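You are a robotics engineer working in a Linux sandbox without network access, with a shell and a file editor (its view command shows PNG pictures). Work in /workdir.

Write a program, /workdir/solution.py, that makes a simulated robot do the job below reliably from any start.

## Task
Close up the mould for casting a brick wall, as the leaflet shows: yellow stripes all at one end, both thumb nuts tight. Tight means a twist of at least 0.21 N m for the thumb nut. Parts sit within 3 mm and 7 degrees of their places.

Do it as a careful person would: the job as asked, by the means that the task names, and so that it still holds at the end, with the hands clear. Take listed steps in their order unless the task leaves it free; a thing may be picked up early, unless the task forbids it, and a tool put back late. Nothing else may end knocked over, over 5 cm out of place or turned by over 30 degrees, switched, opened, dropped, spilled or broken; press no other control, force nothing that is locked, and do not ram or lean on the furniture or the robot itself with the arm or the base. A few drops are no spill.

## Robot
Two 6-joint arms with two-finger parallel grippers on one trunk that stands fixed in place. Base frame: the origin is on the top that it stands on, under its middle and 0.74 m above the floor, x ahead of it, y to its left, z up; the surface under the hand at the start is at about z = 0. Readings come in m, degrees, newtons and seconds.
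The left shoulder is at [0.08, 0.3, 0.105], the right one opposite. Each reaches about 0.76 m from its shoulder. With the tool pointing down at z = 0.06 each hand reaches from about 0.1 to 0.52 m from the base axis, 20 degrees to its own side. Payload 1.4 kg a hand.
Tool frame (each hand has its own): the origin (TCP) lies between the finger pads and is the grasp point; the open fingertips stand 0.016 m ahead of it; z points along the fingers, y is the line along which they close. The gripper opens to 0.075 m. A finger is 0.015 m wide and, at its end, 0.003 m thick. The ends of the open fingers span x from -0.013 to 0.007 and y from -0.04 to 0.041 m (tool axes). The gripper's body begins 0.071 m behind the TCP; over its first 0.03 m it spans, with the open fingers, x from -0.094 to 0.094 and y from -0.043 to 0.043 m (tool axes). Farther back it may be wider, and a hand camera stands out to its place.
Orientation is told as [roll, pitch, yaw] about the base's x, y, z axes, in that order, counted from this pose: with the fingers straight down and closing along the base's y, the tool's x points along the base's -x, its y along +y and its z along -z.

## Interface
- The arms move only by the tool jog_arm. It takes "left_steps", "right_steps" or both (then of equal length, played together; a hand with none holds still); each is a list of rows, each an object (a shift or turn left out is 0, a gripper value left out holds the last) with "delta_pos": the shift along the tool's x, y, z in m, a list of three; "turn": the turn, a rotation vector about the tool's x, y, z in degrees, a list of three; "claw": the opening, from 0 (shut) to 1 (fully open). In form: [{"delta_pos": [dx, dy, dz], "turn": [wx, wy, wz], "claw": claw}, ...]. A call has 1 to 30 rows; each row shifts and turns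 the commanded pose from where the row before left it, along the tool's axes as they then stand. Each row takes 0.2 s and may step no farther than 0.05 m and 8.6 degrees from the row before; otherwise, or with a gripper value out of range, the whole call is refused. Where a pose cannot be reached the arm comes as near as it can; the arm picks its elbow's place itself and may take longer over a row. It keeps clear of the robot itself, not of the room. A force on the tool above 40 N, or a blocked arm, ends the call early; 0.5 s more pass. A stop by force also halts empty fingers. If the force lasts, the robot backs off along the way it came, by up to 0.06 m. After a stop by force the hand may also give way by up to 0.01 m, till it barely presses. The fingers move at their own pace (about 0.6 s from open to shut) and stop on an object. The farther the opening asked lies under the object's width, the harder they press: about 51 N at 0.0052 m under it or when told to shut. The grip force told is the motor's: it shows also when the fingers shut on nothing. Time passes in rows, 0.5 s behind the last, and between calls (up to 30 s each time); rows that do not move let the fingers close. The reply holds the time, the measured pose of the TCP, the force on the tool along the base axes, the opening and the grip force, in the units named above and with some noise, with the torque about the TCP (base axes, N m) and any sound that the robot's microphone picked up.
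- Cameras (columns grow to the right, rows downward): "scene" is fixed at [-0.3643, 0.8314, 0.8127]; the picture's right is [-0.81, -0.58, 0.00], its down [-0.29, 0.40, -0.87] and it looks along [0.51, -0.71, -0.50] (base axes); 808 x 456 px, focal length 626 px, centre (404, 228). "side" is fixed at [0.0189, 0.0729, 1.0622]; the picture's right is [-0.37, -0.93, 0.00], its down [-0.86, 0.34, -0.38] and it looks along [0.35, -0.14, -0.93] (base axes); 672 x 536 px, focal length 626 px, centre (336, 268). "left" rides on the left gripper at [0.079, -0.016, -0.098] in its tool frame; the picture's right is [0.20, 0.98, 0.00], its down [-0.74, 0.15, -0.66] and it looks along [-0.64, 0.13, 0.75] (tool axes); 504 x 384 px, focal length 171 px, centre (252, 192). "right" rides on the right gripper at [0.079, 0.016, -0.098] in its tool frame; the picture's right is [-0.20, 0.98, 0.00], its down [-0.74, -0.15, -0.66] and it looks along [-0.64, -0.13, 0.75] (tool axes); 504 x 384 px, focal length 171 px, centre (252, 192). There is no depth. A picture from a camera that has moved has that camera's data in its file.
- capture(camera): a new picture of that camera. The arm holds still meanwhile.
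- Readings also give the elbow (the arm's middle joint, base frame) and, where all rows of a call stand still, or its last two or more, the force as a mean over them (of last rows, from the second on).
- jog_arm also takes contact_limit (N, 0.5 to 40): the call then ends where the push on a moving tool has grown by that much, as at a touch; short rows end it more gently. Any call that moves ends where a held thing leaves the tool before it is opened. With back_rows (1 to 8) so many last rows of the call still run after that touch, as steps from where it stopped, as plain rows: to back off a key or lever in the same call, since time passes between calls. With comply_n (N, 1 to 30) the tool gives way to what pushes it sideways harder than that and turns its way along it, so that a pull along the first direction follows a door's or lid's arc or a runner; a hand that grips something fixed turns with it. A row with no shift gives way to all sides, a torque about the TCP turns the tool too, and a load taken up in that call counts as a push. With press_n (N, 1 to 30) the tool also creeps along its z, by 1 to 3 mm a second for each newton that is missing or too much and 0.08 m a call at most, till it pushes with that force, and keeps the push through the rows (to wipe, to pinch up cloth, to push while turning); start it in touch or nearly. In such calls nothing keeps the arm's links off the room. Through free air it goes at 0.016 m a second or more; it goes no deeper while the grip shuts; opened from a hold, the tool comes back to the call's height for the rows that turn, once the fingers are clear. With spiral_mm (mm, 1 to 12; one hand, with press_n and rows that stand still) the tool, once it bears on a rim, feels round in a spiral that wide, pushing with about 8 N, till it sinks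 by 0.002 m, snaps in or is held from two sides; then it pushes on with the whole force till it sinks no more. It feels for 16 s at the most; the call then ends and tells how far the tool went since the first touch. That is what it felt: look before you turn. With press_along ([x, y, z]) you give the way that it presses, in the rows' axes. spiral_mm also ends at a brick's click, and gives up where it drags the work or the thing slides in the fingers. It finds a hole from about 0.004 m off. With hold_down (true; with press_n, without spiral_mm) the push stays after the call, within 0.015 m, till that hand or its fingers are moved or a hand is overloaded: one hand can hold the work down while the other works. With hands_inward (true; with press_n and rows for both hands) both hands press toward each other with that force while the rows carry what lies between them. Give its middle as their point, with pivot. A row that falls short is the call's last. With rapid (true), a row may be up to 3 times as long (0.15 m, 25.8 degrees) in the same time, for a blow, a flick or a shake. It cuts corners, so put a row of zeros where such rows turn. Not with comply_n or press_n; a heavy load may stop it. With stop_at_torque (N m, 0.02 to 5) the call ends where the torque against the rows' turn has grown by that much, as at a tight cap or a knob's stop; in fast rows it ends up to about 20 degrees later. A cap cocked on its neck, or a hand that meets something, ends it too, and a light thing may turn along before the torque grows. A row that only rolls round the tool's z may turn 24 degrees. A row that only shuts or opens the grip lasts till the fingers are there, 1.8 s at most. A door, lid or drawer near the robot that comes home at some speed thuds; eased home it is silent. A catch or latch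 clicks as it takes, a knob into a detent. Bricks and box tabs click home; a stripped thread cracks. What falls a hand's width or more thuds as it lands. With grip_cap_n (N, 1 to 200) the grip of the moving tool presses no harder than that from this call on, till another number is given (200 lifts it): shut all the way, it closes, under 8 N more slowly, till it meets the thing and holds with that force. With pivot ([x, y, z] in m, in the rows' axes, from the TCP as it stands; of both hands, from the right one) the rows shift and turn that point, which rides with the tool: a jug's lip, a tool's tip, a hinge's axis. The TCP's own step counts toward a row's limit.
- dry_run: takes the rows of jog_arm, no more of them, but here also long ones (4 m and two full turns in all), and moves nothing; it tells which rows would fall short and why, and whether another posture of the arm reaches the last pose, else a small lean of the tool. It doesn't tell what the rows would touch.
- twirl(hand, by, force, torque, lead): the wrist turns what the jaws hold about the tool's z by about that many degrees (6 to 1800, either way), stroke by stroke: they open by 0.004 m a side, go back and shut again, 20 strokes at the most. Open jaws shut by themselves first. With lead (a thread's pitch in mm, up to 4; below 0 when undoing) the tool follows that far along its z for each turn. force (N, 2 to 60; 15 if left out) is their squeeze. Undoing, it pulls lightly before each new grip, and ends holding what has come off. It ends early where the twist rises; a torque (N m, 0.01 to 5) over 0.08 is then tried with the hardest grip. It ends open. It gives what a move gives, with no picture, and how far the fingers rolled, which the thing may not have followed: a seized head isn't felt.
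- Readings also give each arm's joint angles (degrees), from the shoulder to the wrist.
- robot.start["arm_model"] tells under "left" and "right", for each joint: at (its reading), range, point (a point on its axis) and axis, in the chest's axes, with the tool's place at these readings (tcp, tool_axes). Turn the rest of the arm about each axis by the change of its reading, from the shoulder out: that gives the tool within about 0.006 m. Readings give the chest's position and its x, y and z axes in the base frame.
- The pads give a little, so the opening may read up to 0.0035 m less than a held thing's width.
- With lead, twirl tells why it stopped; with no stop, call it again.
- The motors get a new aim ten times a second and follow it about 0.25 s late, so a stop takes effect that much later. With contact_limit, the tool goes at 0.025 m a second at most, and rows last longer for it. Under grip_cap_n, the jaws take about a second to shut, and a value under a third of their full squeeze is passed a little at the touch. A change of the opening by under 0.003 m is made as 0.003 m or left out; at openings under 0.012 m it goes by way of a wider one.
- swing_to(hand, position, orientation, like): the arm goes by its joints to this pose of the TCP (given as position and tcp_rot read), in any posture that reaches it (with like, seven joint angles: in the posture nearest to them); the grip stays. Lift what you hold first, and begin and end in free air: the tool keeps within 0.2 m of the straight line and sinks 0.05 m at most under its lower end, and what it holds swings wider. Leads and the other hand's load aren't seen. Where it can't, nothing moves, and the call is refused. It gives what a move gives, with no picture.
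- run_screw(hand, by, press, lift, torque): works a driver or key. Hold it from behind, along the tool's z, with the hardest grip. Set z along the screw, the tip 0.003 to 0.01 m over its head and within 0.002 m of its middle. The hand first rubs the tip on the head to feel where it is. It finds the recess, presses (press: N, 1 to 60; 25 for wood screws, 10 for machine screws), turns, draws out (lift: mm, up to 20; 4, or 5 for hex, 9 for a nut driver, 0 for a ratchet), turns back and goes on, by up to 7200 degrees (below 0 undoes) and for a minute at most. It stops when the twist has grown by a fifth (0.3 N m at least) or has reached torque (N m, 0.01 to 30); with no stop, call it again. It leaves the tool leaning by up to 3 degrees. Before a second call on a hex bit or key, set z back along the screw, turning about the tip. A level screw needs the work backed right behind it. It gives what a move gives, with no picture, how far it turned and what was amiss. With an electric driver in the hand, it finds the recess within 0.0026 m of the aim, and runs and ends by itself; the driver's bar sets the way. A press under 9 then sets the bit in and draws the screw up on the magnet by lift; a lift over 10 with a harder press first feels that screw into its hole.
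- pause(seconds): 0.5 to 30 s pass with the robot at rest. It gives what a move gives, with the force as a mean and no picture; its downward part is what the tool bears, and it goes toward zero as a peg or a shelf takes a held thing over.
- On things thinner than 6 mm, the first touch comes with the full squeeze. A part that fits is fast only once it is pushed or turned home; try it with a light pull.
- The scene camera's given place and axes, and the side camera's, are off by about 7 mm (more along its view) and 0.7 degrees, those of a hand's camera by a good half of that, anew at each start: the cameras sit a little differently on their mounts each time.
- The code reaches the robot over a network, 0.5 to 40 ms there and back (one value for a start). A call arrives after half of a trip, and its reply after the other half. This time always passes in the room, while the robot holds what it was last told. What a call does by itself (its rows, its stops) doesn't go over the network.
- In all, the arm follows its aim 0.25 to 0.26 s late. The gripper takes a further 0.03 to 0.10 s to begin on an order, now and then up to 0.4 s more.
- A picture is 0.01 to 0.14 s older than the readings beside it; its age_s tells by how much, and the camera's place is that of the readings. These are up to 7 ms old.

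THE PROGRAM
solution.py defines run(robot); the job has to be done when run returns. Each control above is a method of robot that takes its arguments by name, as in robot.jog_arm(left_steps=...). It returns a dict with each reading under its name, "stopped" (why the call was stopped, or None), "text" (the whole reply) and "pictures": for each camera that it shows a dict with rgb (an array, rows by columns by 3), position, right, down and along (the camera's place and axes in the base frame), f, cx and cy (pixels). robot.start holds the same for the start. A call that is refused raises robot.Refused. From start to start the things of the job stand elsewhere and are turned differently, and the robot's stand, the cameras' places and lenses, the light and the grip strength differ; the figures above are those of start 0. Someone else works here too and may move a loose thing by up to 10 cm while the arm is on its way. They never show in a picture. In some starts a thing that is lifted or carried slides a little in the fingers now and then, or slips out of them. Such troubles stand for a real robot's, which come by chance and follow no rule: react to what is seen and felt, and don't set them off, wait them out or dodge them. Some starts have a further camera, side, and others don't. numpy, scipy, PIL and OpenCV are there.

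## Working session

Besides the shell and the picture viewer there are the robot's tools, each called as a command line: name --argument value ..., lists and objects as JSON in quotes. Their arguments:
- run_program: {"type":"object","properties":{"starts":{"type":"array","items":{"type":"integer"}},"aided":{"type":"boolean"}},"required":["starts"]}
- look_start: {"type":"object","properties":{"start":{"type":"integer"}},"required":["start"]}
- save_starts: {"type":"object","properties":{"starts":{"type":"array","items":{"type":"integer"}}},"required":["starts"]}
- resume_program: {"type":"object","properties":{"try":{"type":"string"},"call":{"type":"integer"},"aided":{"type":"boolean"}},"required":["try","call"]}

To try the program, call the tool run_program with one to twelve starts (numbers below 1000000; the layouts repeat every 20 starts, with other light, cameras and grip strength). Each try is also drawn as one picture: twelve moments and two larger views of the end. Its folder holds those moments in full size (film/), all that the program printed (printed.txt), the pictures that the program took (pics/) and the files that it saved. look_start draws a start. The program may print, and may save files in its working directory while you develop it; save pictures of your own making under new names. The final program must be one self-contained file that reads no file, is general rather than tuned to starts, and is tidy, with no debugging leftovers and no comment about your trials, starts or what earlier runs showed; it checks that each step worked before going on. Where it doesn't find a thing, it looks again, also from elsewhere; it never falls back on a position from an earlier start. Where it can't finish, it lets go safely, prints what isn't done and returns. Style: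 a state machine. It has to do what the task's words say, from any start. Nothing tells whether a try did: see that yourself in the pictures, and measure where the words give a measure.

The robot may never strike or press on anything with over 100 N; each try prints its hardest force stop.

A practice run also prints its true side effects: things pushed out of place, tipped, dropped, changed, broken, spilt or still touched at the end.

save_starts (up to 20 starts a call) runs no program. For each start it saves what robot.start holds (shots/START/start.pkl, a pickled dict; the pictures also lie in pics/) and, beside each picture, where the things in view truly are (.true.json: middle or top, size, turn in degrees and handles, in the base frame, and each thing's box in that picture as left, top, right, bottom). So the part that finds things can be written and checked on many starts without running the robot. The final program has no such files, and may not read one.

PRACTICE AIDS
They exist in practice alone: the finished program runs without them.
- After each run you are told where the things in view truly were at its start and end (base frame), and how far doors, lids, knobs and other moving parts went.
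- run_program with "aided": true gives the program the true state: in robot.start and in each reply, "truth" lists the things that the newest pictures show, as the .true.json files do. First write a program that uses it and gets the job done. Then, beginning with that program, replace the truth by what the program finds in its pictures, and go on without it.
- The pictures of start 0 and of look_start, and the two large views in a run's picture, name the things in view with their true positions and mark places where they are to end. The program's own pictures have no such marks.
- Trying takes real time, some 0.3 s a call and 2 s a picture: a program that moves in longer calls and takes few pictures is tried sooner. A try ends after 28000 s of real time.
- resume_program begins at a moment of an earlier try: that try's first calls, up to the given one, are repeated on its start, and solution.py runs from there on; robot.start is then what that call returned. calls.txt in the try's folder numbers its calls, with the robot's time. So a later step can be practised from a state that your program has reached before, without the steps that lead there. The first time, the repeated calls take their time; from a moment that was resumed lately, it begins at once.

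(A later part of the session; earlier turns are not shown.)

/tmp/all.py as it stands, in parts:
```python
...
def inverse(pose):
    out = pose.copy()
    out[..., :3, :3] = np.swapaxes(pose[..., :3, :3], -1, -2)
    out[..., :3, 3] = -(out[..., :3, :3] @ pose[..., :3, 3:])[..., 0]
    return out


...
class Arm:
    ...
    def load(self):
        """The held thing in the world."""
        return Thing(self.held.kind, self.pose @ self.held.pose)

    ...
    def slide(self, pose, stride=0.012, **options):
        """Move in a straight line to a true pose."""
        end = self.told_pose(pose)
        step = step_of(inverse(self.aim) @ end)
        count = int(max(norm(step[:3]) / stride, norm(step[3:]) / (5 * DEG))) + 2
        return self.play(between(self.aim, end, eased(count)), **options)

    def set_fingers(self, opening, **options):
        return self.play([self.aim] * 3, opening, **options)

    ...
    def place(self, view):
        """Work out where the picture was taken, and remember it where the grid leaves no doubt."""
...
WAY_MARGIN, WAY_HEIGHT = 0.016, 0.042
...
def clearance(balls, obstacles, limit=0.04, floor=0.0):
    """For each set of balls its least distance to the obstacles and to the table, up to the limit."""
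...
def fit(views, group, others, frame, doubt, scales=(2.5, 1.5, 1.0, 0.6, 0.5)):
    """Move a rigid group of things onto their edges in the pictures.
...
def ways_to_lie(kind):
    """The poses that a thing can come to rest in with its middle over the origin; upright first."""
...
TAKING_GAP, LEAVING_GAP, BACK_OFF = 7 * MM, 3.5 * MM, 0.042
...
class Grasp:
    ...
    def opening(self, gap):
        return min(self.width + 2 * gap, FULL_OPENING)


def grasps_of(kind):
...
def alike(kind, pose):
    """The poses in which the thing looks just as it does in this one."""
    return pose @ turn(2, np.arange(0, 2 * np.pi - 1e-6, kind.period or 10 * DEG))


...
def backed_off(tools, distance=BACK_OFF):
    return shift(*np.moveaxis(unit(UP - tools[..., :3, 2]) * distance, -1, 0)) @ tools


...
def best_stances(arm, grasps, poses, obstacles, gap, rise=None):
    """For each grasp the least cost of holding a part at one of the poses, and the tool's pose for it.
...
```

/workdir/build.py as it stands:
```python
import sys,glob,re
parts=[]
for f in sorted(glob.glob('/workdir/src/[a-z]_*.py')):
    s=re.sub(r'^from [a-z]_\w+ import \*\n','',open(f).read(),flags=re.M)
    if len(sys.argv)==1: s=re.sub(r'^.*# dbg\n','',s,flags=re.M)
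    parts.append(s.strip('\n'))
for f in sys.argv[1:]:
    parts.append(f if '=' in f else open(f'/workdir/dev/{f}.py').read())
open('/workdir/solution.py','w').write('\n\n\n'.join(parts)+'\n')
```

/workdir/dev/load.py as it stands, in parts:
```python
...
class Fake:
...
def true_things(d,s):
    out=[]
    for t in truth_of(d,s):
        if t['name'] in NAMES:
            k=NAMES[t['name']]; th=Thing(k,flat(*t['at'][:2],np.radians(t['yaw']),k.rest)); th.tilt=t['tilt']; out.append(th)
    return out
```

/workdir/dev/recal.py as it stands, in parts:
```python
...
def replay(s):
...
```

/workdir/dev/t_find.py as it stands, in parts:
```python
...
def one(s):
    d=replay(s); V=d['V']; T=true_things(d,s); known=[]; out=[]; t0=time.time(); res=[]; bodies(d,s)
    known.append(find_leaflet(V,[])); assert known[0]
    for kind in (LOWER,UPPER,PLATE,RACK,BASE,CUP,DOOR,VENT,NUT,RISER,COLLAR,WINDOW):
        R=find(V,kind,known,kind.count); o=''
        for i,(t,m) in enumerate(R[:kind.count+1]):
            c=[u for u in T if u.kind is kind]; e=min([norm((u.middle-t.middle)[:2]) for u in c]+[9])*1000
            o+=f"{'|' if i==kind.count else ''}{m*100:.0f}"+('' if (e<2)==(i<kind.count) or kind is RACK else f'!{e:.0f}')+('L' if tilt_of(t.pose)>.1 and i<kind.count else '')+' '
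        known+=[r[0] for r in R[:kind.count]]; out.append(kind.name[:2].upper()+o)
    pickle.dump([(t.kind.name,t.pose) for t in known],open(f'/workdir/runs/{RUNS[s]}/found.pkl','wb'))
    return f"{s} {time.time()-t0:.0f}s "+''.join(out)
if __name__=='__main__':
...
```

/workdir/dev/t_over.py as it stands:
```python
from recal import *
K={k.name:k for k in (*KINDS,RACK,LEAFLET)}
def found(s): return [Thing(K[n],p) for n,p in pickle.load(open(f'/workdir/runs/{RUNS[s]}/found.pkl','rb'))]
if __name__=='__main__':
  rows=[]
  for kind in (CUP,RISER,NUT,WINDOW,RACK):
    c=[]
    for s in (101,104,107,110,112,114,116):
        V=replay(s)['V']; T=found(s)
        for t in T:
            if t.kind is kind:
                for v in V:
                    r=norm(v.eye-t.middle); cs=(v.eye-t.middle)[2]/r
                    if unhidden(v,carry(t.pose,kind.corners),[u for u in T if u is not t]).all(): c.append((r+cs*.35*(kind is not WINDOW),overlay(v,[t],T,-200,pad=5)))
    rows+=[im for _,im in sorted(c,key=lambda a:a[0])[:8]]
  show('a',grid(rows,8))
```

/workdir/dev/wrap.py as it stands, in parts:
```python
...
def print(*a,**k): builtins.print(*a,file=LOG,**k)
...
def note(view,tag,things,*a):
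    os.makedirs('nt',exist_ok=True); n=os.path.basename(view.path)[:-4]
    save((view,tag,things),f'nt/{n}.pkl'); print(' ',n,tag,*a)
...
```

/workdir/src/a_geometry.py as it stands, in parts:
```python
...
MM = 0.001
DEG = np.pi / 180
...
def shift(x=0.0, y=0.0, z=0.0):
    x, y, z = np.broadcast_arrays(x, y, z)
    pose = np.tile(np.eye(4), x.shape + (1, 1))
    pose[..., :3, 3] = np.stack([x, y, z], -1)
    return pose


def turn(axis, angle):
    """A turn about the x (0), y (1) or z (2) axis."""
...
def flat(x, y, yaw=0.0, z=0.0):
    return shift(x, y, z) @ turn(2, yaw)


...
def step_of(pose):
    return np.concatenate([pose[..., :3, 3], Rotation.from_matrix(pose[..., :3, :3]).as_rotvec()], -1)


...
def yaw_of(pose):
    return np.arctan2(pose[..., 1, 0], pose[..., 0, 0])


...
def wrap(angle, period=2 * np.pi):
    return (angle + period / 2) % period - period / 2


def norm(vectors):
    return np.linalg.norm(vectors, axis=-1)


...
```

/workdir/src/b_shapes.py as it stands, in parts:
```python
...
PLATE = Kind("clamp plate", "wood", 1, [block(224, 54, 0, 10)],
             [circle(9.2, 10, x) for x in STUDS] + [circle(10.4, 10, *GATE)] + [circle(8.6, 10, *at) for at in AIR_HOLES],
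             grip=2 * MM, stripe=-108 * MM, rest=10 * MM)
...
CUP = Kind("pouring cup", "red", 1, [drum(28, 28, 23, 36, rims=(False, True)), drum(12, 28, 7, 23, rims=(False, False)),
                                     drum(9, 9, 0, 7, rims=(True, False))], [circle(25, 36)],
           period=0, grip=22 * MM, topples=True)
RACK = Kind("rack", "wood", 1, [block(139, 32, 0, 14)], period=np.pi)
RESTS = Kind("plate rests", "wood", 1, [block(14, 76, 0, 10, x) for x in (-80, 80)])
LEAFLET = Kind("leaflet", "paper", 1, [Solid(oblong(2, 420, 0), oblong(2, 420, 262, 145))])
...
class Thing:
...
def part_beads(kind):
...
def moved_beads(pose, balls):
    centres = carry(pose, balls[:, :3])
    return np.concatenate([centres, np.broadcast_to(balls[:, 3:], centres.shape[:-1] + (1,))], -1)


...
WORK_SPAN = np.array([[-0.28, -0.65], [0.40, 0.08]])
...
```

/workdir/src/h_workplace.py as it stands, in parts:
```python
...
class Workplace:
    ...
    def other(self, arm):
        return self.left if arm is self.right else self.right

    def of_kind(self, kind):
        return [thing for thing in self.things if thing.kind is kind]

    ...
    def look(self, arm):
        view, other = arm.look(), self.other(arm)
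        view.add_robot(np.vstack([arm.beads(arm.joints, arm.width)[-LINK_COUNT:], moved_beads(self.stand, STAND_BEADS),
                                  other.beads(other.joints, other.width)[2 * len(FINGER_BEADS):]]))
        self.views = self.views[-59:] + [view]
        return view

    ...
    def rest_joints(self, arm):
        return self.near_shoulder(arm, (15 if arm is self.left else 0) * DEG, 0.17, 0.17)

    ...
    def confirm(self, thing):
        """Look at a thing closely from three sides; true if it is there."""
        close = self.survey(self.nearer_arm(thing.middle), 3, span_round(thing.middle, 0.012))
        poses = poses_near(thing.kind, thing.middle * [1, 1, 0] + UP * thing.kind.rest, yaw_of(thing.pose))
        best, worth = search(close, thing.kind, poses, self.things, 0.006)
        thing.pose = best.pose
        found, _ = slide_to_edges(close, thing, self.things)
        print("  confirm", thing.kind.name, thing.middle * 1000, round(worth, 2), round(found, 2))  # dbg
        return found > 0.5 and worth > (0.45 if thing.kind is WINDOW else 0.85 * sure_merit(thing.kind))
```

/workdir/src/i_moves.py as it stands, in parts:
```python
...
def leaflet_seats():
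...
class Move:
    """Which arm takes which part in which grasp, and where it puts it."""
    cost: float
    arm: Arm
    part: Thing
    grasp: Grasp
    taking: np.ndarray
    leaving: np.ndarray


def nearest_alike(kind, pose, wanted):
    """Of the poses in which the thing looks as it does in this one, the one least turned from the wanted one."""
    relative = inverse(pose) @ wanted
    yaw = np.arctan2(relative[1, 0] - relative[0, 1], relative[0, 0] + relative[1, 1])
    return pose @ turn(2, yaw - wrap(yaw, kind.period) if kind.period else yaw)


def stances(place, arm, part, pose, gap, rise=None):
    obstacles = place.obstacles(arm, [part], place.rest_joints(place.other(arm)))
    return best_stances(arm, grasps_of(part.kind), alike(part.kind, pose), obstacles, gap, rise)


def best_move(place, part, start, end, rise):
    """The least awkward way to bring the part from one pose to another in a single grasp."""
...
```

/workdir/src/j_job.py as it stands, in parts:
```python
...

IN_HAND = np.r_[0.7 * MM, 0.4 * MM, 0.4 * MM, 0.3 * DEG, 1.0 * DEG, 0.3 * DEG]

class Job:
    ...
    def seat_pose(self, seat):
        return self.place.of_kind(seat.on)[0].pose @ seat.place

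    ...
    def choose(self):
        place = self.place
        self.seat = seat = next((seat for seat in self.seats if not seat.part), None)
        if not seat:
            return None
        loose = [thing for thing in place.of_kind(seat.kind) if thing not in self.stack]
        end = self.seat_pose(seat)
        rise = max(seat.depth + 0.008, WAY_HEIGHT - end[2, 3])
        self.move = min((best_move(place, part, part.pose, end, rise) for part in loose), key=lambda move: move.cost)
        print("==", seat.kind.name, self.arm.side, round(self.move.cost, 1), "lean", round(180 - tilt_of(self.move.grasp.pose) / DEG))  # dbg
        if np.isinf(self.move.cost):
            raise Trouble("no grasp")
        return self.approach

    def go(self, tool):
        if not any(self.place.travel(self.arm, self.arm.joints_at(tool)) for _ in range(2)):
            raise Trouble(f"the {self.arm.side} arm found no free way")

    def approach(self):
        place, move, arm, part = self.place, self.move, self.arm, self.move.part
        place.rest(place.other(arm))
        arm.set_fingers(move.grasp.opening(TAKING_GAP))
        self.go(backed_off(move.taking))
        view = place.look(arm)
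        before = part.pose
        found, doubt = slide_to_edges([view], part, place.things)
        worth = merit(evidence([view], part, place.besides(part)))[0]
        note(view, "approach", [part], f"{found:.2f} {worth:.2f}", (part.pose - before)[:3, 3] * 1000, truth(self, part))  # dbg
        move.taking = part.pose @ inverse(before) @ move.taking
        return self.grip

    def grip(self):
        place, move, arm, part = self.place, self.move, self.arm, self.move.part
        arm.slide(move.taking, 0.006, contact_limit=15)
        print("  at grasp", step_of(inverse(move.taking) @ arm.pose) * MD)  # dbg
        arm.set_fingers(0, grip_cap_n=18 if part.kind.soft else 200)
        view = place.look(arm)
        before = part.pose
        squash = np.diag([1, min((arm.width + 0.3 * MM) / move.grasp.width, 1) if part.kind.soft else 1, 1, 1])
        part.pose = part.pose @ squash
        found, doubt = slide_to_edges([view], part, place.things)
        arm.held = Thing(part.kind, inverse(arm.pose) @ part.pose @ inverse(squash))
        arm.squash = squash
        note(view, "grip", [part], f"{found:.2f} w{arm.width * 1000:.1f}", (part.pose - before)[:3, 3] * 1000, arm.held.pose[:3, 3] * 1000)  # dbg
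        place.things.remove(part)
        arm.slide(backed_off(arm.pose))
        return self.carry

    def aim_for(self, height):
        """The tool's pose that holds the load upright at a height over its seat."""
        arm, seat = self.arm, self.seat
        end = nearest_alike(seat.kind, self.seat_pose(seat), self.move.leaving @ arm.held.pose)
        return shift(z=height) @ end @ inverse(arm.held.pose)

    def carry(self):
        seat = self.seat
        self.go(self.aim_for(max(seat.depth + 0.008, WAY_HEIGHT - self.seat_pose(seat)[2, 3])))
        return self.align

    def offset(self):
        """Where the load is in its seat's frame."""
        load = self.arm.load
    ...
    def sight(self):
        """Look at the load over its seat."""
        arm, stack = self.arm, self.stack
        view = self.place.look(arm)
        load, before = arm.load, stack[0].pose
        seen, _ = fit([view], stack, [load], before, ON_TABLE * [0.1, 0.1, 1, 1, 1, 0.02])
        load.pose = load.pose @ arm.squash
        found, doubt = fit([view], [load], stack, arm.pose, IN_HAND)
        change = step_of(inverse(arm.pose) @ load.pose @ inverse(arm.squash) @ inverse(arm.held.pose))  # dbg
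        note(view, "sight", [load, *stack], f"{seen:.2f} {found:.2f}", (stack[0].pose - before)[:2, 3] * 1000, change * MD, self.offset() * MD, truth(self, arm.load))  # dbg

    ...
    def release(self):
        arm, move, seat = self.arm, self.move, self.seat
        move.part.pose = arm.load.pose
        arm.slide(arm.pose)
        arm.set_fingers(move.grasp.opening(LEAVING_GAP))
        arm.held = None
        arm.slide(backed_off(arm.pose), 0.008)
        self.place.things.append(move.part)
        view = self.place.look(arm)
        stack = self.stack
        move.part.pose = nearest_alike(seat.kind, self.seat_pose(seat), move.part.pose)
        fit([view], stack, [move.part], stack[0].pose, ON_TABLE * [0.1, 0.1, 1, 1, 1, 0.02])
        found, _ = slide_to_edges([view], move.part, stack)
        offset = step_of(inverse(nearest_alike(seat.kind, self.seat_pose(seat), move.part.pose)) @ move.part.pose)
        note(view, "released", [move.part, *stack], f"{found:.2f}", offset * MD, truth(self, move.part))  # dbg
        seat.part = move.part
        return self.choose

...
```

```bash
cd /workdir; python3 - <<'E'
def sub(f,a,b,n=1):
    s=open(f).read(); assert a in s,(f,a); open(f,'w').write(s.replace(a,b,n))
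f='src/i_moves.py'
s=open(f).read(); a=s.index('def stances(')
s=s[:a]+'''def hover_height(seat, pose):
    return max(seat.depth + 0.008, WAY_HEIGHT - pose[2, 3])


class Planner:
    """Plans how to bring one part to a pose: in one grasp, or by way of a free spot on the table."""

    def __init__(self, place, part):
        self.place, self.part, self.grasps = place, part, grasps_of(part.kind)
        self.obstacles = {arm: place.obstacles(arm, [part], place.rest_joints(place.other(arm))) for arm in place.arms}

    def stances(self, pose, gap=TAKING_GAP, rise=None):
        return {arm: best_stances(arm, self.grasps, alike(self.part.kind, pose), obstacles, gap, rise)
                for arm, obstacles in self.obstacles.items()}

    def link(self, taking, leaving):
        moves = []
        for arm in self.place.arms:
            costs = taking[arm][0] + leaving[arm][0] + [grasp.cost for grasp in self.grasps]
            best = costs.argmin()
            moves.append(Move(costs[best] + 0.3 * (arm is self.place.left), arm, self.part, self.grasps[best],
                              taking[arm][1][best], leaving[arm][1][best]))
        return min(moves, key=lambda move: move.cost)

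    def free_poses(self, count):
        """Poses for the part to rest in on the table, the roomiest and handiest first."""
        kind, random = self.part.kind, self.place.random
        ways = np.array([way for way in ways_to_lie(kind) if way[2, 2] > min(self.part.pose[2, 2], 0.9) - 0.5])
        spots = random.uniform(*WORK_SPAN + [[0.05], [-0.05]], (3000, 2))
        poses = flat(*spots.T, random.uniform(-np.pi, np.pi, len(spots)), -kind.rest) @ random.choice(ways, len(spots))
        room = clearance(moved_beads(poses, part_beads(kind)), self.obstacles[self.place.right], 0.04, -1)
        reach = np.array([norm(poses[:, :3, 3] - arm.shoulder) for arm in self.place.arms])
        start, _ = norm(self.part.middle - self.place.right.shoulder), 0
        unhandy = np.maximum(np.abs(reach - 0.32) - 0.08, 0)
        unhandy = unhandy.sum(0) if start > 0.45 else unhandy[1]
        order = np.argsort(unhandy - 2 * room + 0.05 * random.random(len(room)))
        return poses[order[room[order] > 0.012][:count]]

    def plan(self, end, rise):
        """The move to make first, with the cost of the whole plan."""
        taking, leaving = self.stances(self.part.pose), self.stances(end, LEAVING_GAP, rise)
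        best = self.link(taking, leaving)
        for tried, pose in enumerate(self.free_poses(40)):
            if best.cost < 7 + 0.3 * tried:
                break
            there = self.stances(pose)
            first = self.link(taking, there)
            first.cost += self.link(there, leaving).cost + 3
            first.spot = pose
            best = min(best, first, key=lambda move: move.cost)
        return best
'''
s=s.replace("    leaving: np.ndarray\n","    leaving: np.ndarray\n    spot: np.ndarray = None\n")
s=s.replace("        start, _ = norm(self.part.middle - self.place.right.shoulder), 0\n","").replace("if start > 0.45 else","if norm(self.part.middle - self.place.right.shoulder) > 0.45 else")
open(f,'w').write(s)
f='src/h_workplace.py'
sub(f,"return found > 0.5 and worth > (0.45 if","return found > 0.45 and worth > (0.35 if")
f='src/j_job.py'
sub(f,'''        rise = max(seat.depth + 0.008, WAY_HEIGHT - end[2, 3])
        self.move = min((best_move(place, part, part.pose, end, rise) for part in loose), key=lambda move: move.cost)
''','''        part = min(loose, key=lambda part: norm(part.middle - place.right.shoulder))
        self.move = Planner(place, part).plan(end, hover_height(seat, end))
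''')
sub(f,'''/ DEG))  # dbg
        if np.isinf''','''/ DEG), "" if self.move.spot is None else "relay")  # dbg
        if np.isinf''')
s=open(f).read(); a=s.index('        view = place.look(arm)\n        before = part.pose\n        squash'); b=s.index('    def aim_for')
s=s[:a]+'''        view = place.look(arm)
        before = part.pose
        frame = flat(*arm.pose[:2, 3], yaw_of(arm.pose @ turn(2, np.pi / 2)) + np.pi / 2, arm.pose[2, 3])
        local = inverse(frame) @ part.pose
        wanted = inverse(frame) @ arm.pose @ inverse(move.grasp.pose)
        twist = wrap(step_of(wanted @ inverse(nearest_alike(part.kind, local, wanted)))[5])
        middle = carry(local, [part.kind.middle])[0]
        part.pose = frame @ flat(middle[0], 0, twist) @ shift(*-middle[:2]) @ local
        squash = np.diag([1, min((arm.width + 0.3 * MM) / move.grasp.width, 1) if part.kind.soft else 1, 1, 1])
        part.pose = part.pose @ squash
        found, doubt = fit([view], [part], place.things, frame, JUST_GRIPPED)
        arm.held = Thing(part.kind, inverse(arm.pose) @ part.pose @ inverse(squash))
        arm.squash, arm.gripped = squash, arm.held.pose
        note(view, "grip", [part], f"{found:.2f} w{arm.width * 1000:.1f} tw{twist / DEG:.1f}", (part.pose - before)[:2, 3] * 1000, arm.held.pose[:3, 3] * 1000)  # dbg
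        place.things.remove(part)
        arm.slide(backed_off(arm.pose))
        return self.carry if move.spot is None else self.put_down

    def put_down(self):
        arm, move = self.arm, self.move
        rest = nearest_alike(move.part.kind, move.spot, move.leaving @ arm.held.pose)
        self.go(backed_off(rest @ inverse(arm.held.pose)))
        self.place.look(arm)
        for height in (6 * MM, -1.5 * MM):
            arm.slide(shift(z=height) @ rest @ inverse(arm.held.pose), 0.004)
        self.let_go()
        return self.choose

    def let_go(self):
        arm, move = self.arm, self.move
        move.part.pose = arm.load.pose if move.spot is None else shift(*(arm.load.pose - move.spot)[:2, 3]) @ move.spot
        arm.slide(arm.pose)
        arm.set_fingers(move.grasp.opening(LEAVING_GAP))
        arm.held = None
        arm.slide(backed_off(arm.pose), 0.008)
        self.place.things.append(move.part)

'''+s[b:]
s=s.replace('''        move.part.pose = arm.load.pose
        arm.slide(arm.pose)
        arm.set_fingers(move.grasp.opening(LEAVING_GAP))
        arm.held = None
        arm.slide(backed_off(arm.pose), 0.008)
        self.place.things.append(move.part)
        view''','''        self.let_go()
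        view''')
s=s.replace("self.aim_for(max(seat.depth + 0.008, WAY_HEIGHT - self.seat_pose(seat)[2, 3]))","self.aim_for(hover_height(seat, self.seat_pose(seat)))")
s=s.replace('''        load.pose = load.pose @ arm.squash
''','''        load.pose = arm.pose @ arm.gripped @ arm.squash
''')
s=s.replace('''        change = step_of(inverse(arm.pose) @ load.pose @ inverse(arm.squash) @ inverse(arm.held.pose))  # dbg
''','''        arm.held.pose = inverse(arm.pose) @ load.pose @ inverse(arm.squash)
        change = step_of(arm.held.pose @ inverse(arm.gripped))  # dbg
''')
s=s.replace("IN_HAND = np.r_[0.7 * MM, 0.4 * MM, 0.4 * MM, 0.3 * DEG, 1.0 * DEG, 0.3 * DEG]","JUST_GRIPPED = np.r_[2 * MM, 0.5 * MM, 0.01 * MM, 1e-4, 1e-4, 0.5 * DEG]\nIN_HAND = np.r_[0.4 * MM, 0.3 * MM, 0.3 * MM, 0.2 * DEG, 0.3 * DEG, 0.2 * DEG]")
open(f,'w').write(s)
E
cat > dev/t_plan.py <<'E'
from t_over import *
def one(s):
    d=replay(s); w=Workplace(Fake(s)); w.left,w.right=w.arms=d['A']['left'],d['A']['right']
    T=[t for t in true_things(d,s)]; F=found(s)
    for t in T:
        if t.tilt: t.pose=[f for f in F if f.kind is CUP][0].pose
    pl=[t for t in T if t.kind is PLATE][0]
    w.things=T+[f for f in F if f.kind in(RACK,LEAFLET)]+[Thing(RESTS,shift(z=-.01)@pl.pose)]; w.unknown=[]
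    if not w.of_kind(LEAFLET): w.things.append(Thing(LEAFLET,shift(.3,-.3)))
    done=[]; out=[]; t0=time.time()
    for seat in leaflet_seats():
        c=[t for t in T if t.kind is seat.kind and t not in done]
        if not c: out.append('missing'); continue
        t=min(c,key=lambda p:norm(p.middle-w.right.shoulder)); end=w.of_kind(seat.on)[0].pose@seat.place
        m=Planner(w,t).plan(end,hover_height(seat,end))
        out.append(seat.kind.name[:2]+':'+m.arm.side[0].upper()+'%.1f'%m.cost+'*'*(m.spot is not None)); t.pose=end; done.append(t)
    return f'{s} {time.time()-t0:.0f}s '+' '.join(out)
if __name__=='__main__':
    from multiprocessing import Pool
    for r in Pool(2).imap(one,[int(a) for a in sys.argv[1:]] or sorted(RUNS)): print(r,flush=True)
E
export OMP_NUM_THREADS=1 OPENBLAS_NUM_THREADS=1; cd dev; python3 t_plan.py 2>&1 | tail -20; cd ..; python3 build.py wrap 'STOP=lambda j,s: s=="insert" and j.seats[8].part'
```

```text
100 5s lo:R0.4 wi:R1.4 ve:L2.5 wi:L4.2* do:R1.0 up:R1.2 cl:R0.1 co:R0.3 co:R0.4 th:R0.0 th:R1.2 ai:R0.0 ai:R0.2 po:R0.3
101 5s lo:R0.5 wi:R1.0 ve:R2.1 wi:L4.3* do:R1.2 up:L0.6 cl:R0.3 co:R0.6 co:R0.3 th:R0.4 th:R0.3 ai:R0.1 ai:R0.3 po:R0.6
102 4s lo:R0.7 wi:R0.9 ve:R0.9 wi:R1.0 do:R1.0 up:R0.2 cl:R0.2 co:R0.4 co:R0.8 th:R0.2 th:R1.2 ai:R0.1 ai:R0.1 po:R0.8
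103 5s lo:R0.2 wi:R1.6 ve:R1.0 wi:R1.0 do:R1.0 up:R0.2 cl:R0.2 co:R0.3 co:R0.3 th:R0.1 th:R0.1 ai:R0.1 ai:R5.9* po:R0.3
104 6s lo:L0.7 wi:R0.9 ve:R0.9 wi:R0.9 do:R1.2 up:R2.5 cl:R0.1 co:R0.3 co:R0.3 th:R0.2 th:R0.0 ai:R0.4 ai:R0.1 po:R0.1
107 6s lo:R0.1 wi:R1.0 ve:R0.9 wi:R1.1 do:R1.7 up:R0.7 cl:R0.4 co:R0.3 co:R0.4 th:R0.2 th:R0.3 ai:R0.1 ai:R0.3 po:R0.2
108 6s lo:R0.5 wi:R1.2 ve:R1.5 wi:L5.3 do:R1.0 up:L1.8 cl:R0.1 co:R0.3 co:R0.3 th:R0.0 th:R0.0 ai:R0.2 ai:R0.2 po:R0.0
109 6s lo:R0.1 wi:R0.9 ve:R0.9 wi:R1.4 do:R1.4 up:R0.6 cl:R0.1 co:R0.3 co:R0.3 th:R0.1 th:R0.1 ai:R1.1 ai:R0.3 po:R5.9
110 6s lo:R1.0 wi:R1.0 ve:L2.1 wi:R4.4* do:R1.0 up:L0.8 cl:R0.3 co:R0.3 co:R0.3 th:R0.1 th:R0.1 ai:R0.2 ai:R0.7 po:R0.1
112 6s lo:L4.8* wi:R1.0 ve:L1.5 wi:R0.9 do:L6.4* up:L0.4 cl:R0.1 co:R0.3 co:R0.3 th:R0.1 th:R0.1 ai:R0.2 ai:R0.2 po:R0.1
113 5s lo:R0.2 wi:R1.3 ve:R1.0 wi:R2.5 do:R1.4 up:R0.1 cl:R0.1 co:R0.3 co:R0.3 th:R0.3 th:R0.1 ai:R1.7 ai:R0.2 po:R0.1
114 6s lo:R0.1 wi:R1.0 ve:R0.9 wi:L4.9* do:L3.0 up:L0.7 cl:R0.1 co:R0.3 co:R0.6 th:R0.1 th:R0.0 ai:R0.1 ai:R0.1 po:R0.1
116 6s lo:R0.2 wi:R1.0 ve:L2.3 wi:L4.9* do:R1.4 up:R0.3 cl:R0.1 co:R0.3 co:R0.3 th:R0.1 th:R0.1 ai:R1.1 ai:R0.1 po:R0.0
118 6s lo:L0.7 wi:R0.9 ve:R0.9 wi:L4.2* do:L2.3 up:L0.6 cl:R0.1 co:R0.7 co:R0.4 th:R0.1 th:R0.0 ai:R0.1 ai:R0.1 po:R0.4
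119 5s lo:R0.2 wi:R1.2 ve:R0.9 wi:R1.3 do:R1.1 up:L6.2* cl:R0.8 co:R0.4 co:R0.3 th:R1.4 th:R0.3 ai:R0.1 ai:R0.2 po:R0.1
```

```bash
cd /workdir && ls && wc -l src/*.py dev/*.py && cat build.py && cat src/a_geometry.py src/b_shapes.py
```

```text
build.py
dev
mont.py
pics
runs
shots
solution.py
src
start0
truth.py
up.py
v
   145 src/a_geometry.py
   271 src/b_shapes.py
   227 src/c_views.py
   223 src/d_arm.py
   111 src/e_planning.py
   281 src/f_finding.py
    87 src/g_grasps.py
   179 src/h_workplace.py
   100 src/i_moves.py
   204 src/j_job.py
    32 dev/cal1.py
    28 dev/cal2.py
    19 dev/cal3.py
    18 dev/cal4.py
    25 dev/ck.py
    24 dev/crops.py
    18 dev/e1.py
     8 dev/e2.py
    32 dev/e3.py
    17 dev/e4.py
    44 dev/exp_base.py
    19 dev/fing.py
    70 dev/grid.py
    50 dev/kin.py
    25 dev/layouts.py
    46 dev/load.py
    13 dev/m2.py
    28 dev/mock.py
    10 dev/q.py
    30 dev/recal.py
    21 dev/room.py
    13 dev/room2.py
    16 dev/t_cal.py
     5 dev/t_ck.py
    24 dev/t_find.py
    14 dev/t_leaf.py
    12 dev/t_mat.py
    16 dev/t_over.py
    20 dev/t_plan.py
    12 dev/t_q.py
    37 dev/t_shape.py
    16 dev/tools.py
    31 dev/views.py
    79 dev/wrap.py
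    11 dev/x_spiral.py
     9 dev/x_survey.py
  2720 total
import sys,glob,re
parts=[]
for f in sorted(glob.glob('/workdir/src/[a-z]_*.py')):
    s=re.sub(r'^from [a-z]_\w+ import \*\n','',open(f).read(),flags=re.M)
    if len(sys.argv)==1: s=re.sub(r'^.*# dbg\n','',s,flags=re.M)
    parts.append(s.strip('\n'))
for f in sys.argv[1:]:
    parts.append(f if '=' in f else open(f'/workdir/dev/{f}.py').read())
open('/workdir/solution.py','w').write('\n\n\n'.join(parts)+'\n')
import itertools
from dataclasses import dataclass, field
from functools import cached_property

import cv2
import numpy as np
from numpy.linalg import inv as inverse
from scipy.sparse.csgraph import dijkstra
from scipy.spatial import cKDTree
from scipy.spatial.transform import Rotation

MM = 0.001
DEG = np.pi / 180
UP = np.array([0.0, 0.0, 1.0])


# ---------------------------------------------------------------------------
# Rigid motions. All helpers take single poses or stacks of them.
# ---------------------------------------------------------------------------

def shift(x=0.0, y=0.0, z=0.0):
    x, y, z = np.broadcast_arrays(x, y, z)
    pose = np.tile(np.eye(4), x.shape + (1, 1))
    pose[..., :3, 3] = np.stack([x, y, z], -1)
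    return pose


def turn(axis, angle):
    """A turn about the x (0), y (1) or z (2) axis."""
    angle = np.asarray(angle, float)
    i, j = (axis + 1) % 3, (axis + 2) % 3
    pose = np.tile(np.eye(4), angle.shape + (1, 1))
    pose[..., i, i] = pose[..., j, j] = np.cos(angle)
    pose[..., j, i] = np.sin(angle)
    pose[..., i, j] = -np.sin(angle)
    return pose


def flat(x, y, yaw=0.0, z=0.0):
    return shift(x, y, z) @ turn(2, yaw)


def motion(step):
    """The pose given by a shift and a rotation vector."""
    step = np.asarray(step, float)
    pose = shift(step[..., 0], step[..., 1], step[..., 2])
    pose[..., :3, :3] = Rotation.from_rotvec(step[..., 3:]).as_matrix()
    return pose


def step_of(pose):
    return np.concatenate([pose[..., :3, 3], Rotation.from_matrix(pose[..., :3, :3]).as_rotvec()], -1)


def carry(pose, points):
    return np.asarray(points) @ np.swapaxes(pose[..., :3, :3], -1, -2) + pose[..., None, :3, 3]


def between(start, end, shares):
    return start @ motion(np.multiply.outer(shares, step_of(inverse(start) @ end)))


def yaw_of(pose):
    return np.arctan2(pose[..., 1, 0], pose[..., 0, 0])


def tilt_of(pose):
    return np.arccos(np.clip(pose[..., 2, 2], -1, 1))


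def wrap(angle, period=2 * np.pi):
    return (angle + period / 2) % period - period / 2


def norm(vectors):
    return np.linalg.norm(vectors, axis=-1)


def unit(vectors):
    return vectors / np.maximum(norm(vectors), 1e-12)[..., None]


def spaced(start, end, gap):
    start, end = np.asarray(start, float), np.asarray(end, float)
    return np.linspace(start, end, int(np.ceil(np.linalg.norm(end - start) / gap)) + 1)


# ---------------------------------------------------------------------------
# Arm kinematics. Joint angles are signed as on the right arm.
# ---------------------------------------------------------------------------

POINT_DOWN = np.diag([-1.0, 1.0, -1.0, 1.0])
SHOULDER = {"left": np.array([0.06, 0.3, 0.105]), "right": np.array([0.06, -0.3, 0.105])}
SHOULDER_OUT, UPPER_ARM, FOREARM, WRIST = 0.02, 0.264, 0.2522, 0.074
ELBOW_ZERO = -13.76 * DEG
WRIST_IN_TOOL = np.array([-0.044, 0.0, -0.1663])
JOINT_RANGE = np.array([[-148, 148], [-88, 118], [2, 175], [-88, 88], [2, 178], [-118, 118]]) * DEG
FULL_OPENING = 0.075
FINGERTIP = 0.016


def link_frames(side, joints):
    """The frames after each of the six joints, and last the tool's."""
    q = np.moveaxis(np.asarray(joints), -1, 0)
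    turret = shift(*SHOULDER[side]) @ turn(2, q[0])
    upper = turret @ shift(SHOULDER_OUT) @ turn(1, q[1])
    fore = upper @ shift(z=UPPER_ARM) @ turn(1, q[2] + ELBOW_ZERO)
    wrist = fore @ shift(z=FOREARM) @ turn(1, q[3] - ELBOW_ZERO)
    swivel = wrist @ shift(z=WRIST) @ turn(0, q[4] - np.pi / 2)
    roll = swivel @ turn(2, q[5])
    return turret, upper, fore, wrist, swivel, roll, roll @ shift(*-WRIST_IN_TOOL)


def tool_pose(side, joints):
    return link_frames(side, joints)[-1]


def joints_for(side, pose):
    """The joint angles for a tool pose; NaN where the arm is too short."""
    wrist = pose[..., :3, 3] + pose[..., :3, :3] @ WRIST_IN_TOOL - SHOULDER[side]
    heading = np.arctan2(wrist[..., 1], wrist[..., 0])
    local = turn(2, -heading) @ pose
    swivel = -np.arcsin(np.clip(local[..., 1, 2], -1, 1))
    pitch = np.arctan2(local[..., 0, 2], local[..., 2, 2]) % (2 * np.pi)
    roll = yaw_of(turn(0, -swivel) @ turn(1, -pitch) @ local)
    out = norm(wrist[..., :2]) - SHOULDER_OUT - WRIST * np.sin(pitch)
    up = wrist[..., 2] - WRIST * np.cos(pitch)
    cosine = (out ** 2 + up ** 2 - UPPER_ARM ** 2 - FOREARM ** 2) / (2 * UPPER_ARM * FOREARM)
    bend = np.arccos(np.where(np.abs(cosine) <= 1, cosine, np.nan))
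    lift = np.arctan2(out, up) - np.arctan2(FOREARM * np.sin(bend), UPPER_ARM + FOREARM * cosine)
    elbow = bend - ELBOW_ZERO
    return np.stack([heading, lift, elbow, pitch - lift - elbow, swivel + np.pi / 2, roll], -1)


def joint_room(joints):
    """How far the nearest joint is from its stop or from a stretched elbow."""
    room = np.minimum(joints - JOINT_RANGE[:, 0], JOINT_RANGE[:, 1] - joints).min(-1)
    room = np.minimum(room, joints[..., 2] + ELBOW_ZERO - 10 * DEG)
    return np.nan_to_num(room, nan=-1.0)


def read_pose(reply, side):
    pose = shift(*reply[side + "_position"])
    pose[:3, :3] = Rotation.from_euler("xyz", reply[side + "_tcp_rot"], degrees=True).as_matrix()
    return pose @ POINT_DOWN
from a_geometry import *


# ---------------------------------------------------------------------------
# Shapes of the parts. Sizes are given in mm from the middle of a part's foot;
# the yellow stripe lies at the -x end.
# ---------------------------------------------------------------------------

def oblong(length, width, z, x=0, y=0):
    corners = np.array([[1, 1, 0], [-1, 1, 0], [-1, -1, 0], [1, -1, 0]]) * [length / 2, width / 2, 0]
    return (corners + [x, y, z]) * MM


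def circle(diameter, z, x=0, y=0, sides=24):
    angle = np.arange(sides) * 2 * np.pi / sides
    return (np.stack([np.cos(angle), np.sin(angle), 0 * angle], -1) * diameter / 2 + [x, y, z]) * MM


class Solid:
    """A convex solid between two level outlines."""

    def __init__(self, low, high, rims=(True, True)):
        self.low, self.high, self.rims = low, high, rims
        self.corners = np.vstack([low, high])
        self.round = len(low) > 4
        self.sides = unit(np.cross(np.roll(low, -1, 0) - low, high - low))
        self.normals = np.vstack([self.sides, -UP, UP])
        self.offsets = (self.normals * np.vstack([low, low[0], high[0]])).sum(1)
        self.middle = (self.corners.max(0) + self.corners.min(0)) / 2
        self.half = (self.corners.max(0) - self.corners.min(0)) / 2

    def edges(self):
        """Each edge's ends, the normals beside it, and whether it shows only as an outline."""
        for i, side in enumerate(self.sides):
            yield self.low[i], self.high[i], side, self.sides[i - 1], self.round
            for ring, cap, sharp in zip((self.low, self.high), (-UP, UP), self.rims):
                if sharp:
                    yield ring[i], ring[(i + 1) % len(ring)], side, cap, False

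    def hides(self, eye, points, margin=0.0):
        """Whether the solid, grown by the margin, stands between the eye and each point."""
        start = self.normals @ eye - self.offsets - margin
        rate = (points - eye) @ self.normals.T
        crossing = -start / np.where(np.abs(rate) < 1e-12, 1e-12, rate)
        enter = np.where(rate < 0, crossing, 0).max(-1)
        leave = np.where(rate >= 0, crossing, 1).min(-1)
        return enter < np.minimum(leave, 1)


def block(length, width, bottom, top, x=0, y=0, **more):
    return Solid(oblong(length, width, bottom, x, y), oblong(length, width, top, x, y), **more)


def drum(lower, upper, bottom, top, x=0, y=0, **more):
    return Solid(circle(lower, bottom, x, y), circle(upper, top, x, y), **more)


@dataclass(eq=False)
class Kind:
    """One kind of part.

    lines are holes and marks in upward faces, period is the turn after which
    it looks the same (0 if round), and grip is the fingertips' height on it.
    """
    name: str
    colour: str
    count: int
    solids: list
    lines: list = field(default_factory=list)
    period: float = 2 * np.pi
    grip: float = 0.0
    stripe: float = 0.0
    rest: float = 0.0
    screens: list = None
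    topples: bool = False
    soft: bool = False

    def __post_init__(self):
        self.screens = self.screens or self.solids
        self.corners = np.vstack([solid.corners for solid in self.solids])
        self.size = np.ptp(self.corners, axis=0)
        self.middle = UP * self.size[2] / 2
        self.radius = norm(self.corners - self.middle).max()
        edges = [edge for solid in self.solids for edge in solid.edges()]
        edges += [(a, b, UP, UP, False) for line in self.lines for a, b in zip(line, np.roll(line, -1, 0))]
        rows = []
        for a, b, one, other, outline_only in edges:
            stops = spaced(a, b, 3 * MM if self.radius > 0.05 else 1.5 * MM)
            rows += [np.r_[point, unit(b - a), one, other, outline_only] for point in (stops[1:] + stops[:-1]) / 2]
        self.edges = np.array(rows)


def core(name, colour, count, outline, period):
    body = Solid(outline(0, 0), outline(0, 22), rims=(True, False))
    return Kind(name, colour, count, [body, Solid(outline(0, 22), outline(4, 25))],
                period=period, grip=12 * MM, topples=True)


STUDS = (-96, 96)
WINDOWS, DOORWAY, VENT_HOLE = ((-36, 4), (20, 4)), (-8, -3), (43, 6)
GATE, AIR_HOLES = (-58, 0), ((60, -14), (60, 14))


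def core_holes(z):
    return [oblong(17.2, 17.2, z, *WINDOWS[0]), oblong(17.2, 17.2, z, *WINDOWS[1]),
            oblong(17.2, 29.2, z, *DOORWAY), circle(14.2, z, *VENT_HOLE)]


BASE = Kind("base", "steel", 1, [block(236, 84, 0, 12)] + [drum(8, 8, 12, 80, x, rims=(False, False)) for x in STUDS],
            [oblong(8, 80, 12, -112)], stripe=-112 * MM)
LOWER = Kind("lower mould half", "pink", 1, [block(150, 56, 0, 18)], [oblong(132, 42, 18)] + core_holes(12),
             grip=5 * MM, stripe=-70 * MM, soft=True,
             screens=[block(150, 56, 0, 12)] + [block(150, 7, 12, 18, 0, y) for y in (-24.5, 24.5)]
             + [block(9, 56, 12, 18, x) for x in (-70.5, 70.5)])
UPPER = Kind("upper mould half", "blue", 1, [block(150, 56, 0, 16)],
             core_holes(16) + [circle(5.6, 16, *at) for at in (GATE, *AIR_HOLES)],
             grip=4 * MM, stripe=-70.5 * MM, soft=True)
PLATE = Kind("clamp plate", "wood", 1, [block(224, 54, 0, 10)],
             [circle(9.2, 10, x) for x in STUDS] + [circle(10.4, 10, *GATE)] + [circle(8.6, 10, *at) for at in AIR_HOLES],
             grip=2 * MM, stripe=-108 * MM, rest=10 * MM)
WINDOW = core("window core", "white", 2, lambda less, z: oblong(16 - less, 16 - less, z), np.pi / 2)
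DOOR = core("door core", "green", 1, lambda less, z: oblong(16 - less, 28 - less, z), np.pi)
VENT = core("vent core", "orange", 1, lambda less, z: circle(13 - less, z), 0)
COLLAR = Kind("collar", "black", 2, [drum(22, 22, 0, 10)], [circle(9.2, 10)], period=0, grip=2 * MM)
NUT = Kind("thumb nut", "brass", 2, [drum(29.5, 29.5, 4, 15), drum(16, 16, 0, 4, rims=(True, False))],
           [circle(8.2, 15)], period=0, grip=5 * MM)
RISER = Kind("air riser", "mint", 2, [drum(12, 12, 8, 38), drum(7.4, 7.4, 0, 8, rims=(True, False))],
             [circle(6.6, 38)], period=0, grip=21 * MM, topples=True)
CUP = Kind("pouring cup", "red", 1, [drum(28, 28, 23, 36, rims=(False, True)), drum(12, 28, 7, 23, rims=(False, False)),
                                     drum(9, 9, 0, 7, rims=(True, False))], [circle(25, 36)],
           period=0, grip=22 * MM, topples=True)
RACK = Kind("rack", "wood", 1, [block(139, 32, 0, 14)], period=np.pi)
RESTS = Kind("plate rests", "wood", 1, [block(14, 76, 0, 10, x) for x in (-80, 80)])
LEAFLET = Kind("leaflet", "paper", 1, [Solid(oblong(2, 420, 0), oblong(2, 420, 262, 145))])
KINDS = (BASE, LOWER, UPPER, PLATE, WINDOW, DOOR, VENT, COLLAR, NUT, RISER, CUP)


@dataclass(eq=False)
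class Thing:
    kind: Kind
    pose: np.ndarray

    @property
    def middle(self):
        return self.pose[:3, :3] @ self.kind.middle + self.pose[:3, 3]


# ---------------------------------------------------------------------------
# Shapes of the robot and of the room, for keeping clear of them.
# ---------------------------------------------------------------------------

# Slices through a finger: z, back edge, front edge and thickness in the tool's frame.
FINGER = np.array([[16, -5, 6, 3], [0, -15, 7, 8], [-20, -29, 9, 13], [-40, -46, 11, 20],
                   [-58, -94, 12, 26], [-71, -94, 12, 26]]) * MM


def beads(start, end, radius, gap=1.0):
    """Balls along a line, as rows of x, y, z and radius."""
    centres = spaced(start, end, radius * gap)
    return np.c_[centres, np.full(len(centres), radius)]


def finger_beads():
    rows, z = [], FINGERTIP - 1.5 * MM
    while z > FINGER[-1, 0]:
        back, front, thickness = (np.interp(-z, -FINGER[:, 0], FINGER[:, k]) for k in (1, 2, 3))
        radius = thickness / 2
        rows.append(beads([back + radius * 0.8, radius, z], [front - radius * 0.8, radius, z], radius, 1.8))
        z -= max(radius * 1.3, 3 * MM)
    return np.vstack(rows)


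FINGER_BEADS = finger_beads()
HAND_BEADS = np.vstack([beads([-0.078, y, -0.088], [-0.006, y, -0.088], 0.019) for y in (-0.03, 0, 0.03)]
                       + [beads([-0.044, 0, -0.11], [-0.044, 0, -0.17], 0.035),
                          beads([0, 0, -0.125], [0.07, 0, -0.125], 0.016)])
LINK_BEADS = {1: beads([0, 0, 0.14], [0, 0, UPPER_ARM - 0.05], 0.04),
              2: np.vstack([[0, 0, 0, 0.055], beads([0, 0, 0.05], [0, 0, FOREARM], 0.038)]),
              3: np.vstack([beads([0, 0, 0], [0, 0, WRIST], 0.038), beads([-0.068, 0, WRIST], [0, 0, WRIST], 0.042)])}


def hand_beads(side, opening):
    fingers = FINGER_BEADS + [0, opening / 2, 0, 0]
    camera = [0.088, 0.016 if side == "right" else -0.016, -0.107, 0.022]
    return np.vstack([fingers, fingers * [1, -1, 1, 1], HAND_BEADS, camera])


def part_beads(kind):
    rows = []
    for solid in kind.solids:
        radius = solid.half.min()
        room = np.maximum(solid.half - radius * (1 if solid.round else 0.8), 0)
        axes = [spaced(-reach, reach, radius * 1.2) for reach in room]
        centres = np.stack(np.meshgrid(*axes), -1).reshape(-1, 3)
        if solid.round:
            centres[:, :2] = unit(centres[:, :2]) * np.minimum(norm(centres[:, :2]), room[0])[:, None]
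        rows.append(np.c_[centres + solid.middle, np.full(len(centres), radius)])
    return np.vstack(rows)


def moved_beads(pose, balls):
    centres = carry(pose, balls[:, :3])
    return np.concatenate([centres, np.broadcast_to(balls[:, 3:], centres.shape[:-1] + (1,))], -1)


def hand_screens(opening):
    """What the hand hides from its own camera, as solids in the tool's frame."""
    solids = [block(110, 112, -200, -69, -42)]
    for sign in (-1, 1):
        slices = [oblong(front - back, thickness, z, (front + back) / 2, sign * (opening / MM + thickness) / 2)
                  for z, back, front, thickness in FINGER[:5] / MM + [0, 0, 0, 1]]
        slices.append(slices[-1] - UP * 0.013)
        solids += [Solid(low, high) for high, low in zip(slices, slices[1:])]
    return solids


@dataclass
class Obstacle:
    """A box whose upright edges are rounded; half is its half size without the rounding."""
    pose: np.ndarray
    half: np.ndarray
    rounding: float = 0.0

    def distance(self, points):
        outside = np.abs((points - self.pose[:3, 3]) @ self.pose[:3, :3]) - self.half
        across = norm(np.maximum(outside[..., :2], 0)) - self.rounding
        return np.hypot(np.maximum(across, 0), np.maximum(outside[..., 2], 0))


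def box(low, high, pose=np.eye(4)):
    low, high = np.array(low), np.array(high)
    return Obstacle(pose @ shift(*(low + high) / 2), (high - low) / 2)


def column(x, y, bottom, top, radius, pose=np.eye(4)):
    return Obstacle(pose @ shift(x, y, (bottom + top) / 2), UP * (top - bottom) / 2, radius)


def obstacles_of(thing):
    if thing.kind is LEAFLET:
        return [box([-0.003, -0.213, 0], [0.03, 0.213, 0.303], thing.pose @ LEAFLET_LEAN)]
    return [Obstacle(thing.pose @ shift(*solid.middle), solid.half * (UP if solid.round else 1),
                     solid.half[0] * solid.round) for solid in thing.kind.solids]


STAND_BEADS = np.vstack([beads([0, 0, 0], [0, 0, 0.6], 0.045)]
                        + [beads([x, y, 0], [x, y, 0.2], 0.055) for x, y, _ in SHOULDER.values()]
                        + [beads([x, y - 0.07, -0.02], [x, y + 0.07, -0.02], 0.042, 0.5) for x, y, _ in SHOULDER.values()])


def robot_stand(stand):
    obstacles = [column(0, 0, 0, 0.05, 0.052, stand), column(0, 0, 0, 0.8, 0.036, stand)]
    for x, y, _ in SHOULDER.values():
        obstacles += [box([x - 0.036, y - 0.1, 0], [x + 0.036, y + 0.1, 0.01], stand),
                      column(x, y, 0, 0.14, 0.058, stand)]
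    return obstacles


# The world's origin is the near left crossing of the grid on the brown work mat.
GRID = 0.05
GRID_SPAN = np.array([[0, -12], [6, 0]]) * GRID
ANY_SPAN = np.array([[-9, -9], [9, 9]])
MAT_SPAN = np.array([[-0.015, -0.625], [0.315, 0.015]])
WORK_SPAN = np.array([[-0.28, -0.65], [0.40, 0.08]])
LEAFLET_PLACE, LEAFLET_LEAN = shift(0.3, -0.3), turn(1, 29 * DEG)
ROOM = [box([-1, -0.9, -1], [1, -0.665, 1]),
        box([0.1, 0.065, 0], [0.3, 0.6, 0.055]),
        box([0, 0.07, 0], [0.11, 0.6, 0.085]),
        box([0, 0.07, 0], [0.03, 0.7, 0.3], shift(0.31) @ LEAFLET_LEAN)]
ANY_LEAFLET = box([0, -0.6, 0], [0.1, 0.0, 0.3], shift(0.26) @ LEAFLET_LEAN)
ANY_PART = box([-0.3, -0.7, 0], [0.45, 0.6, 0.082])
```

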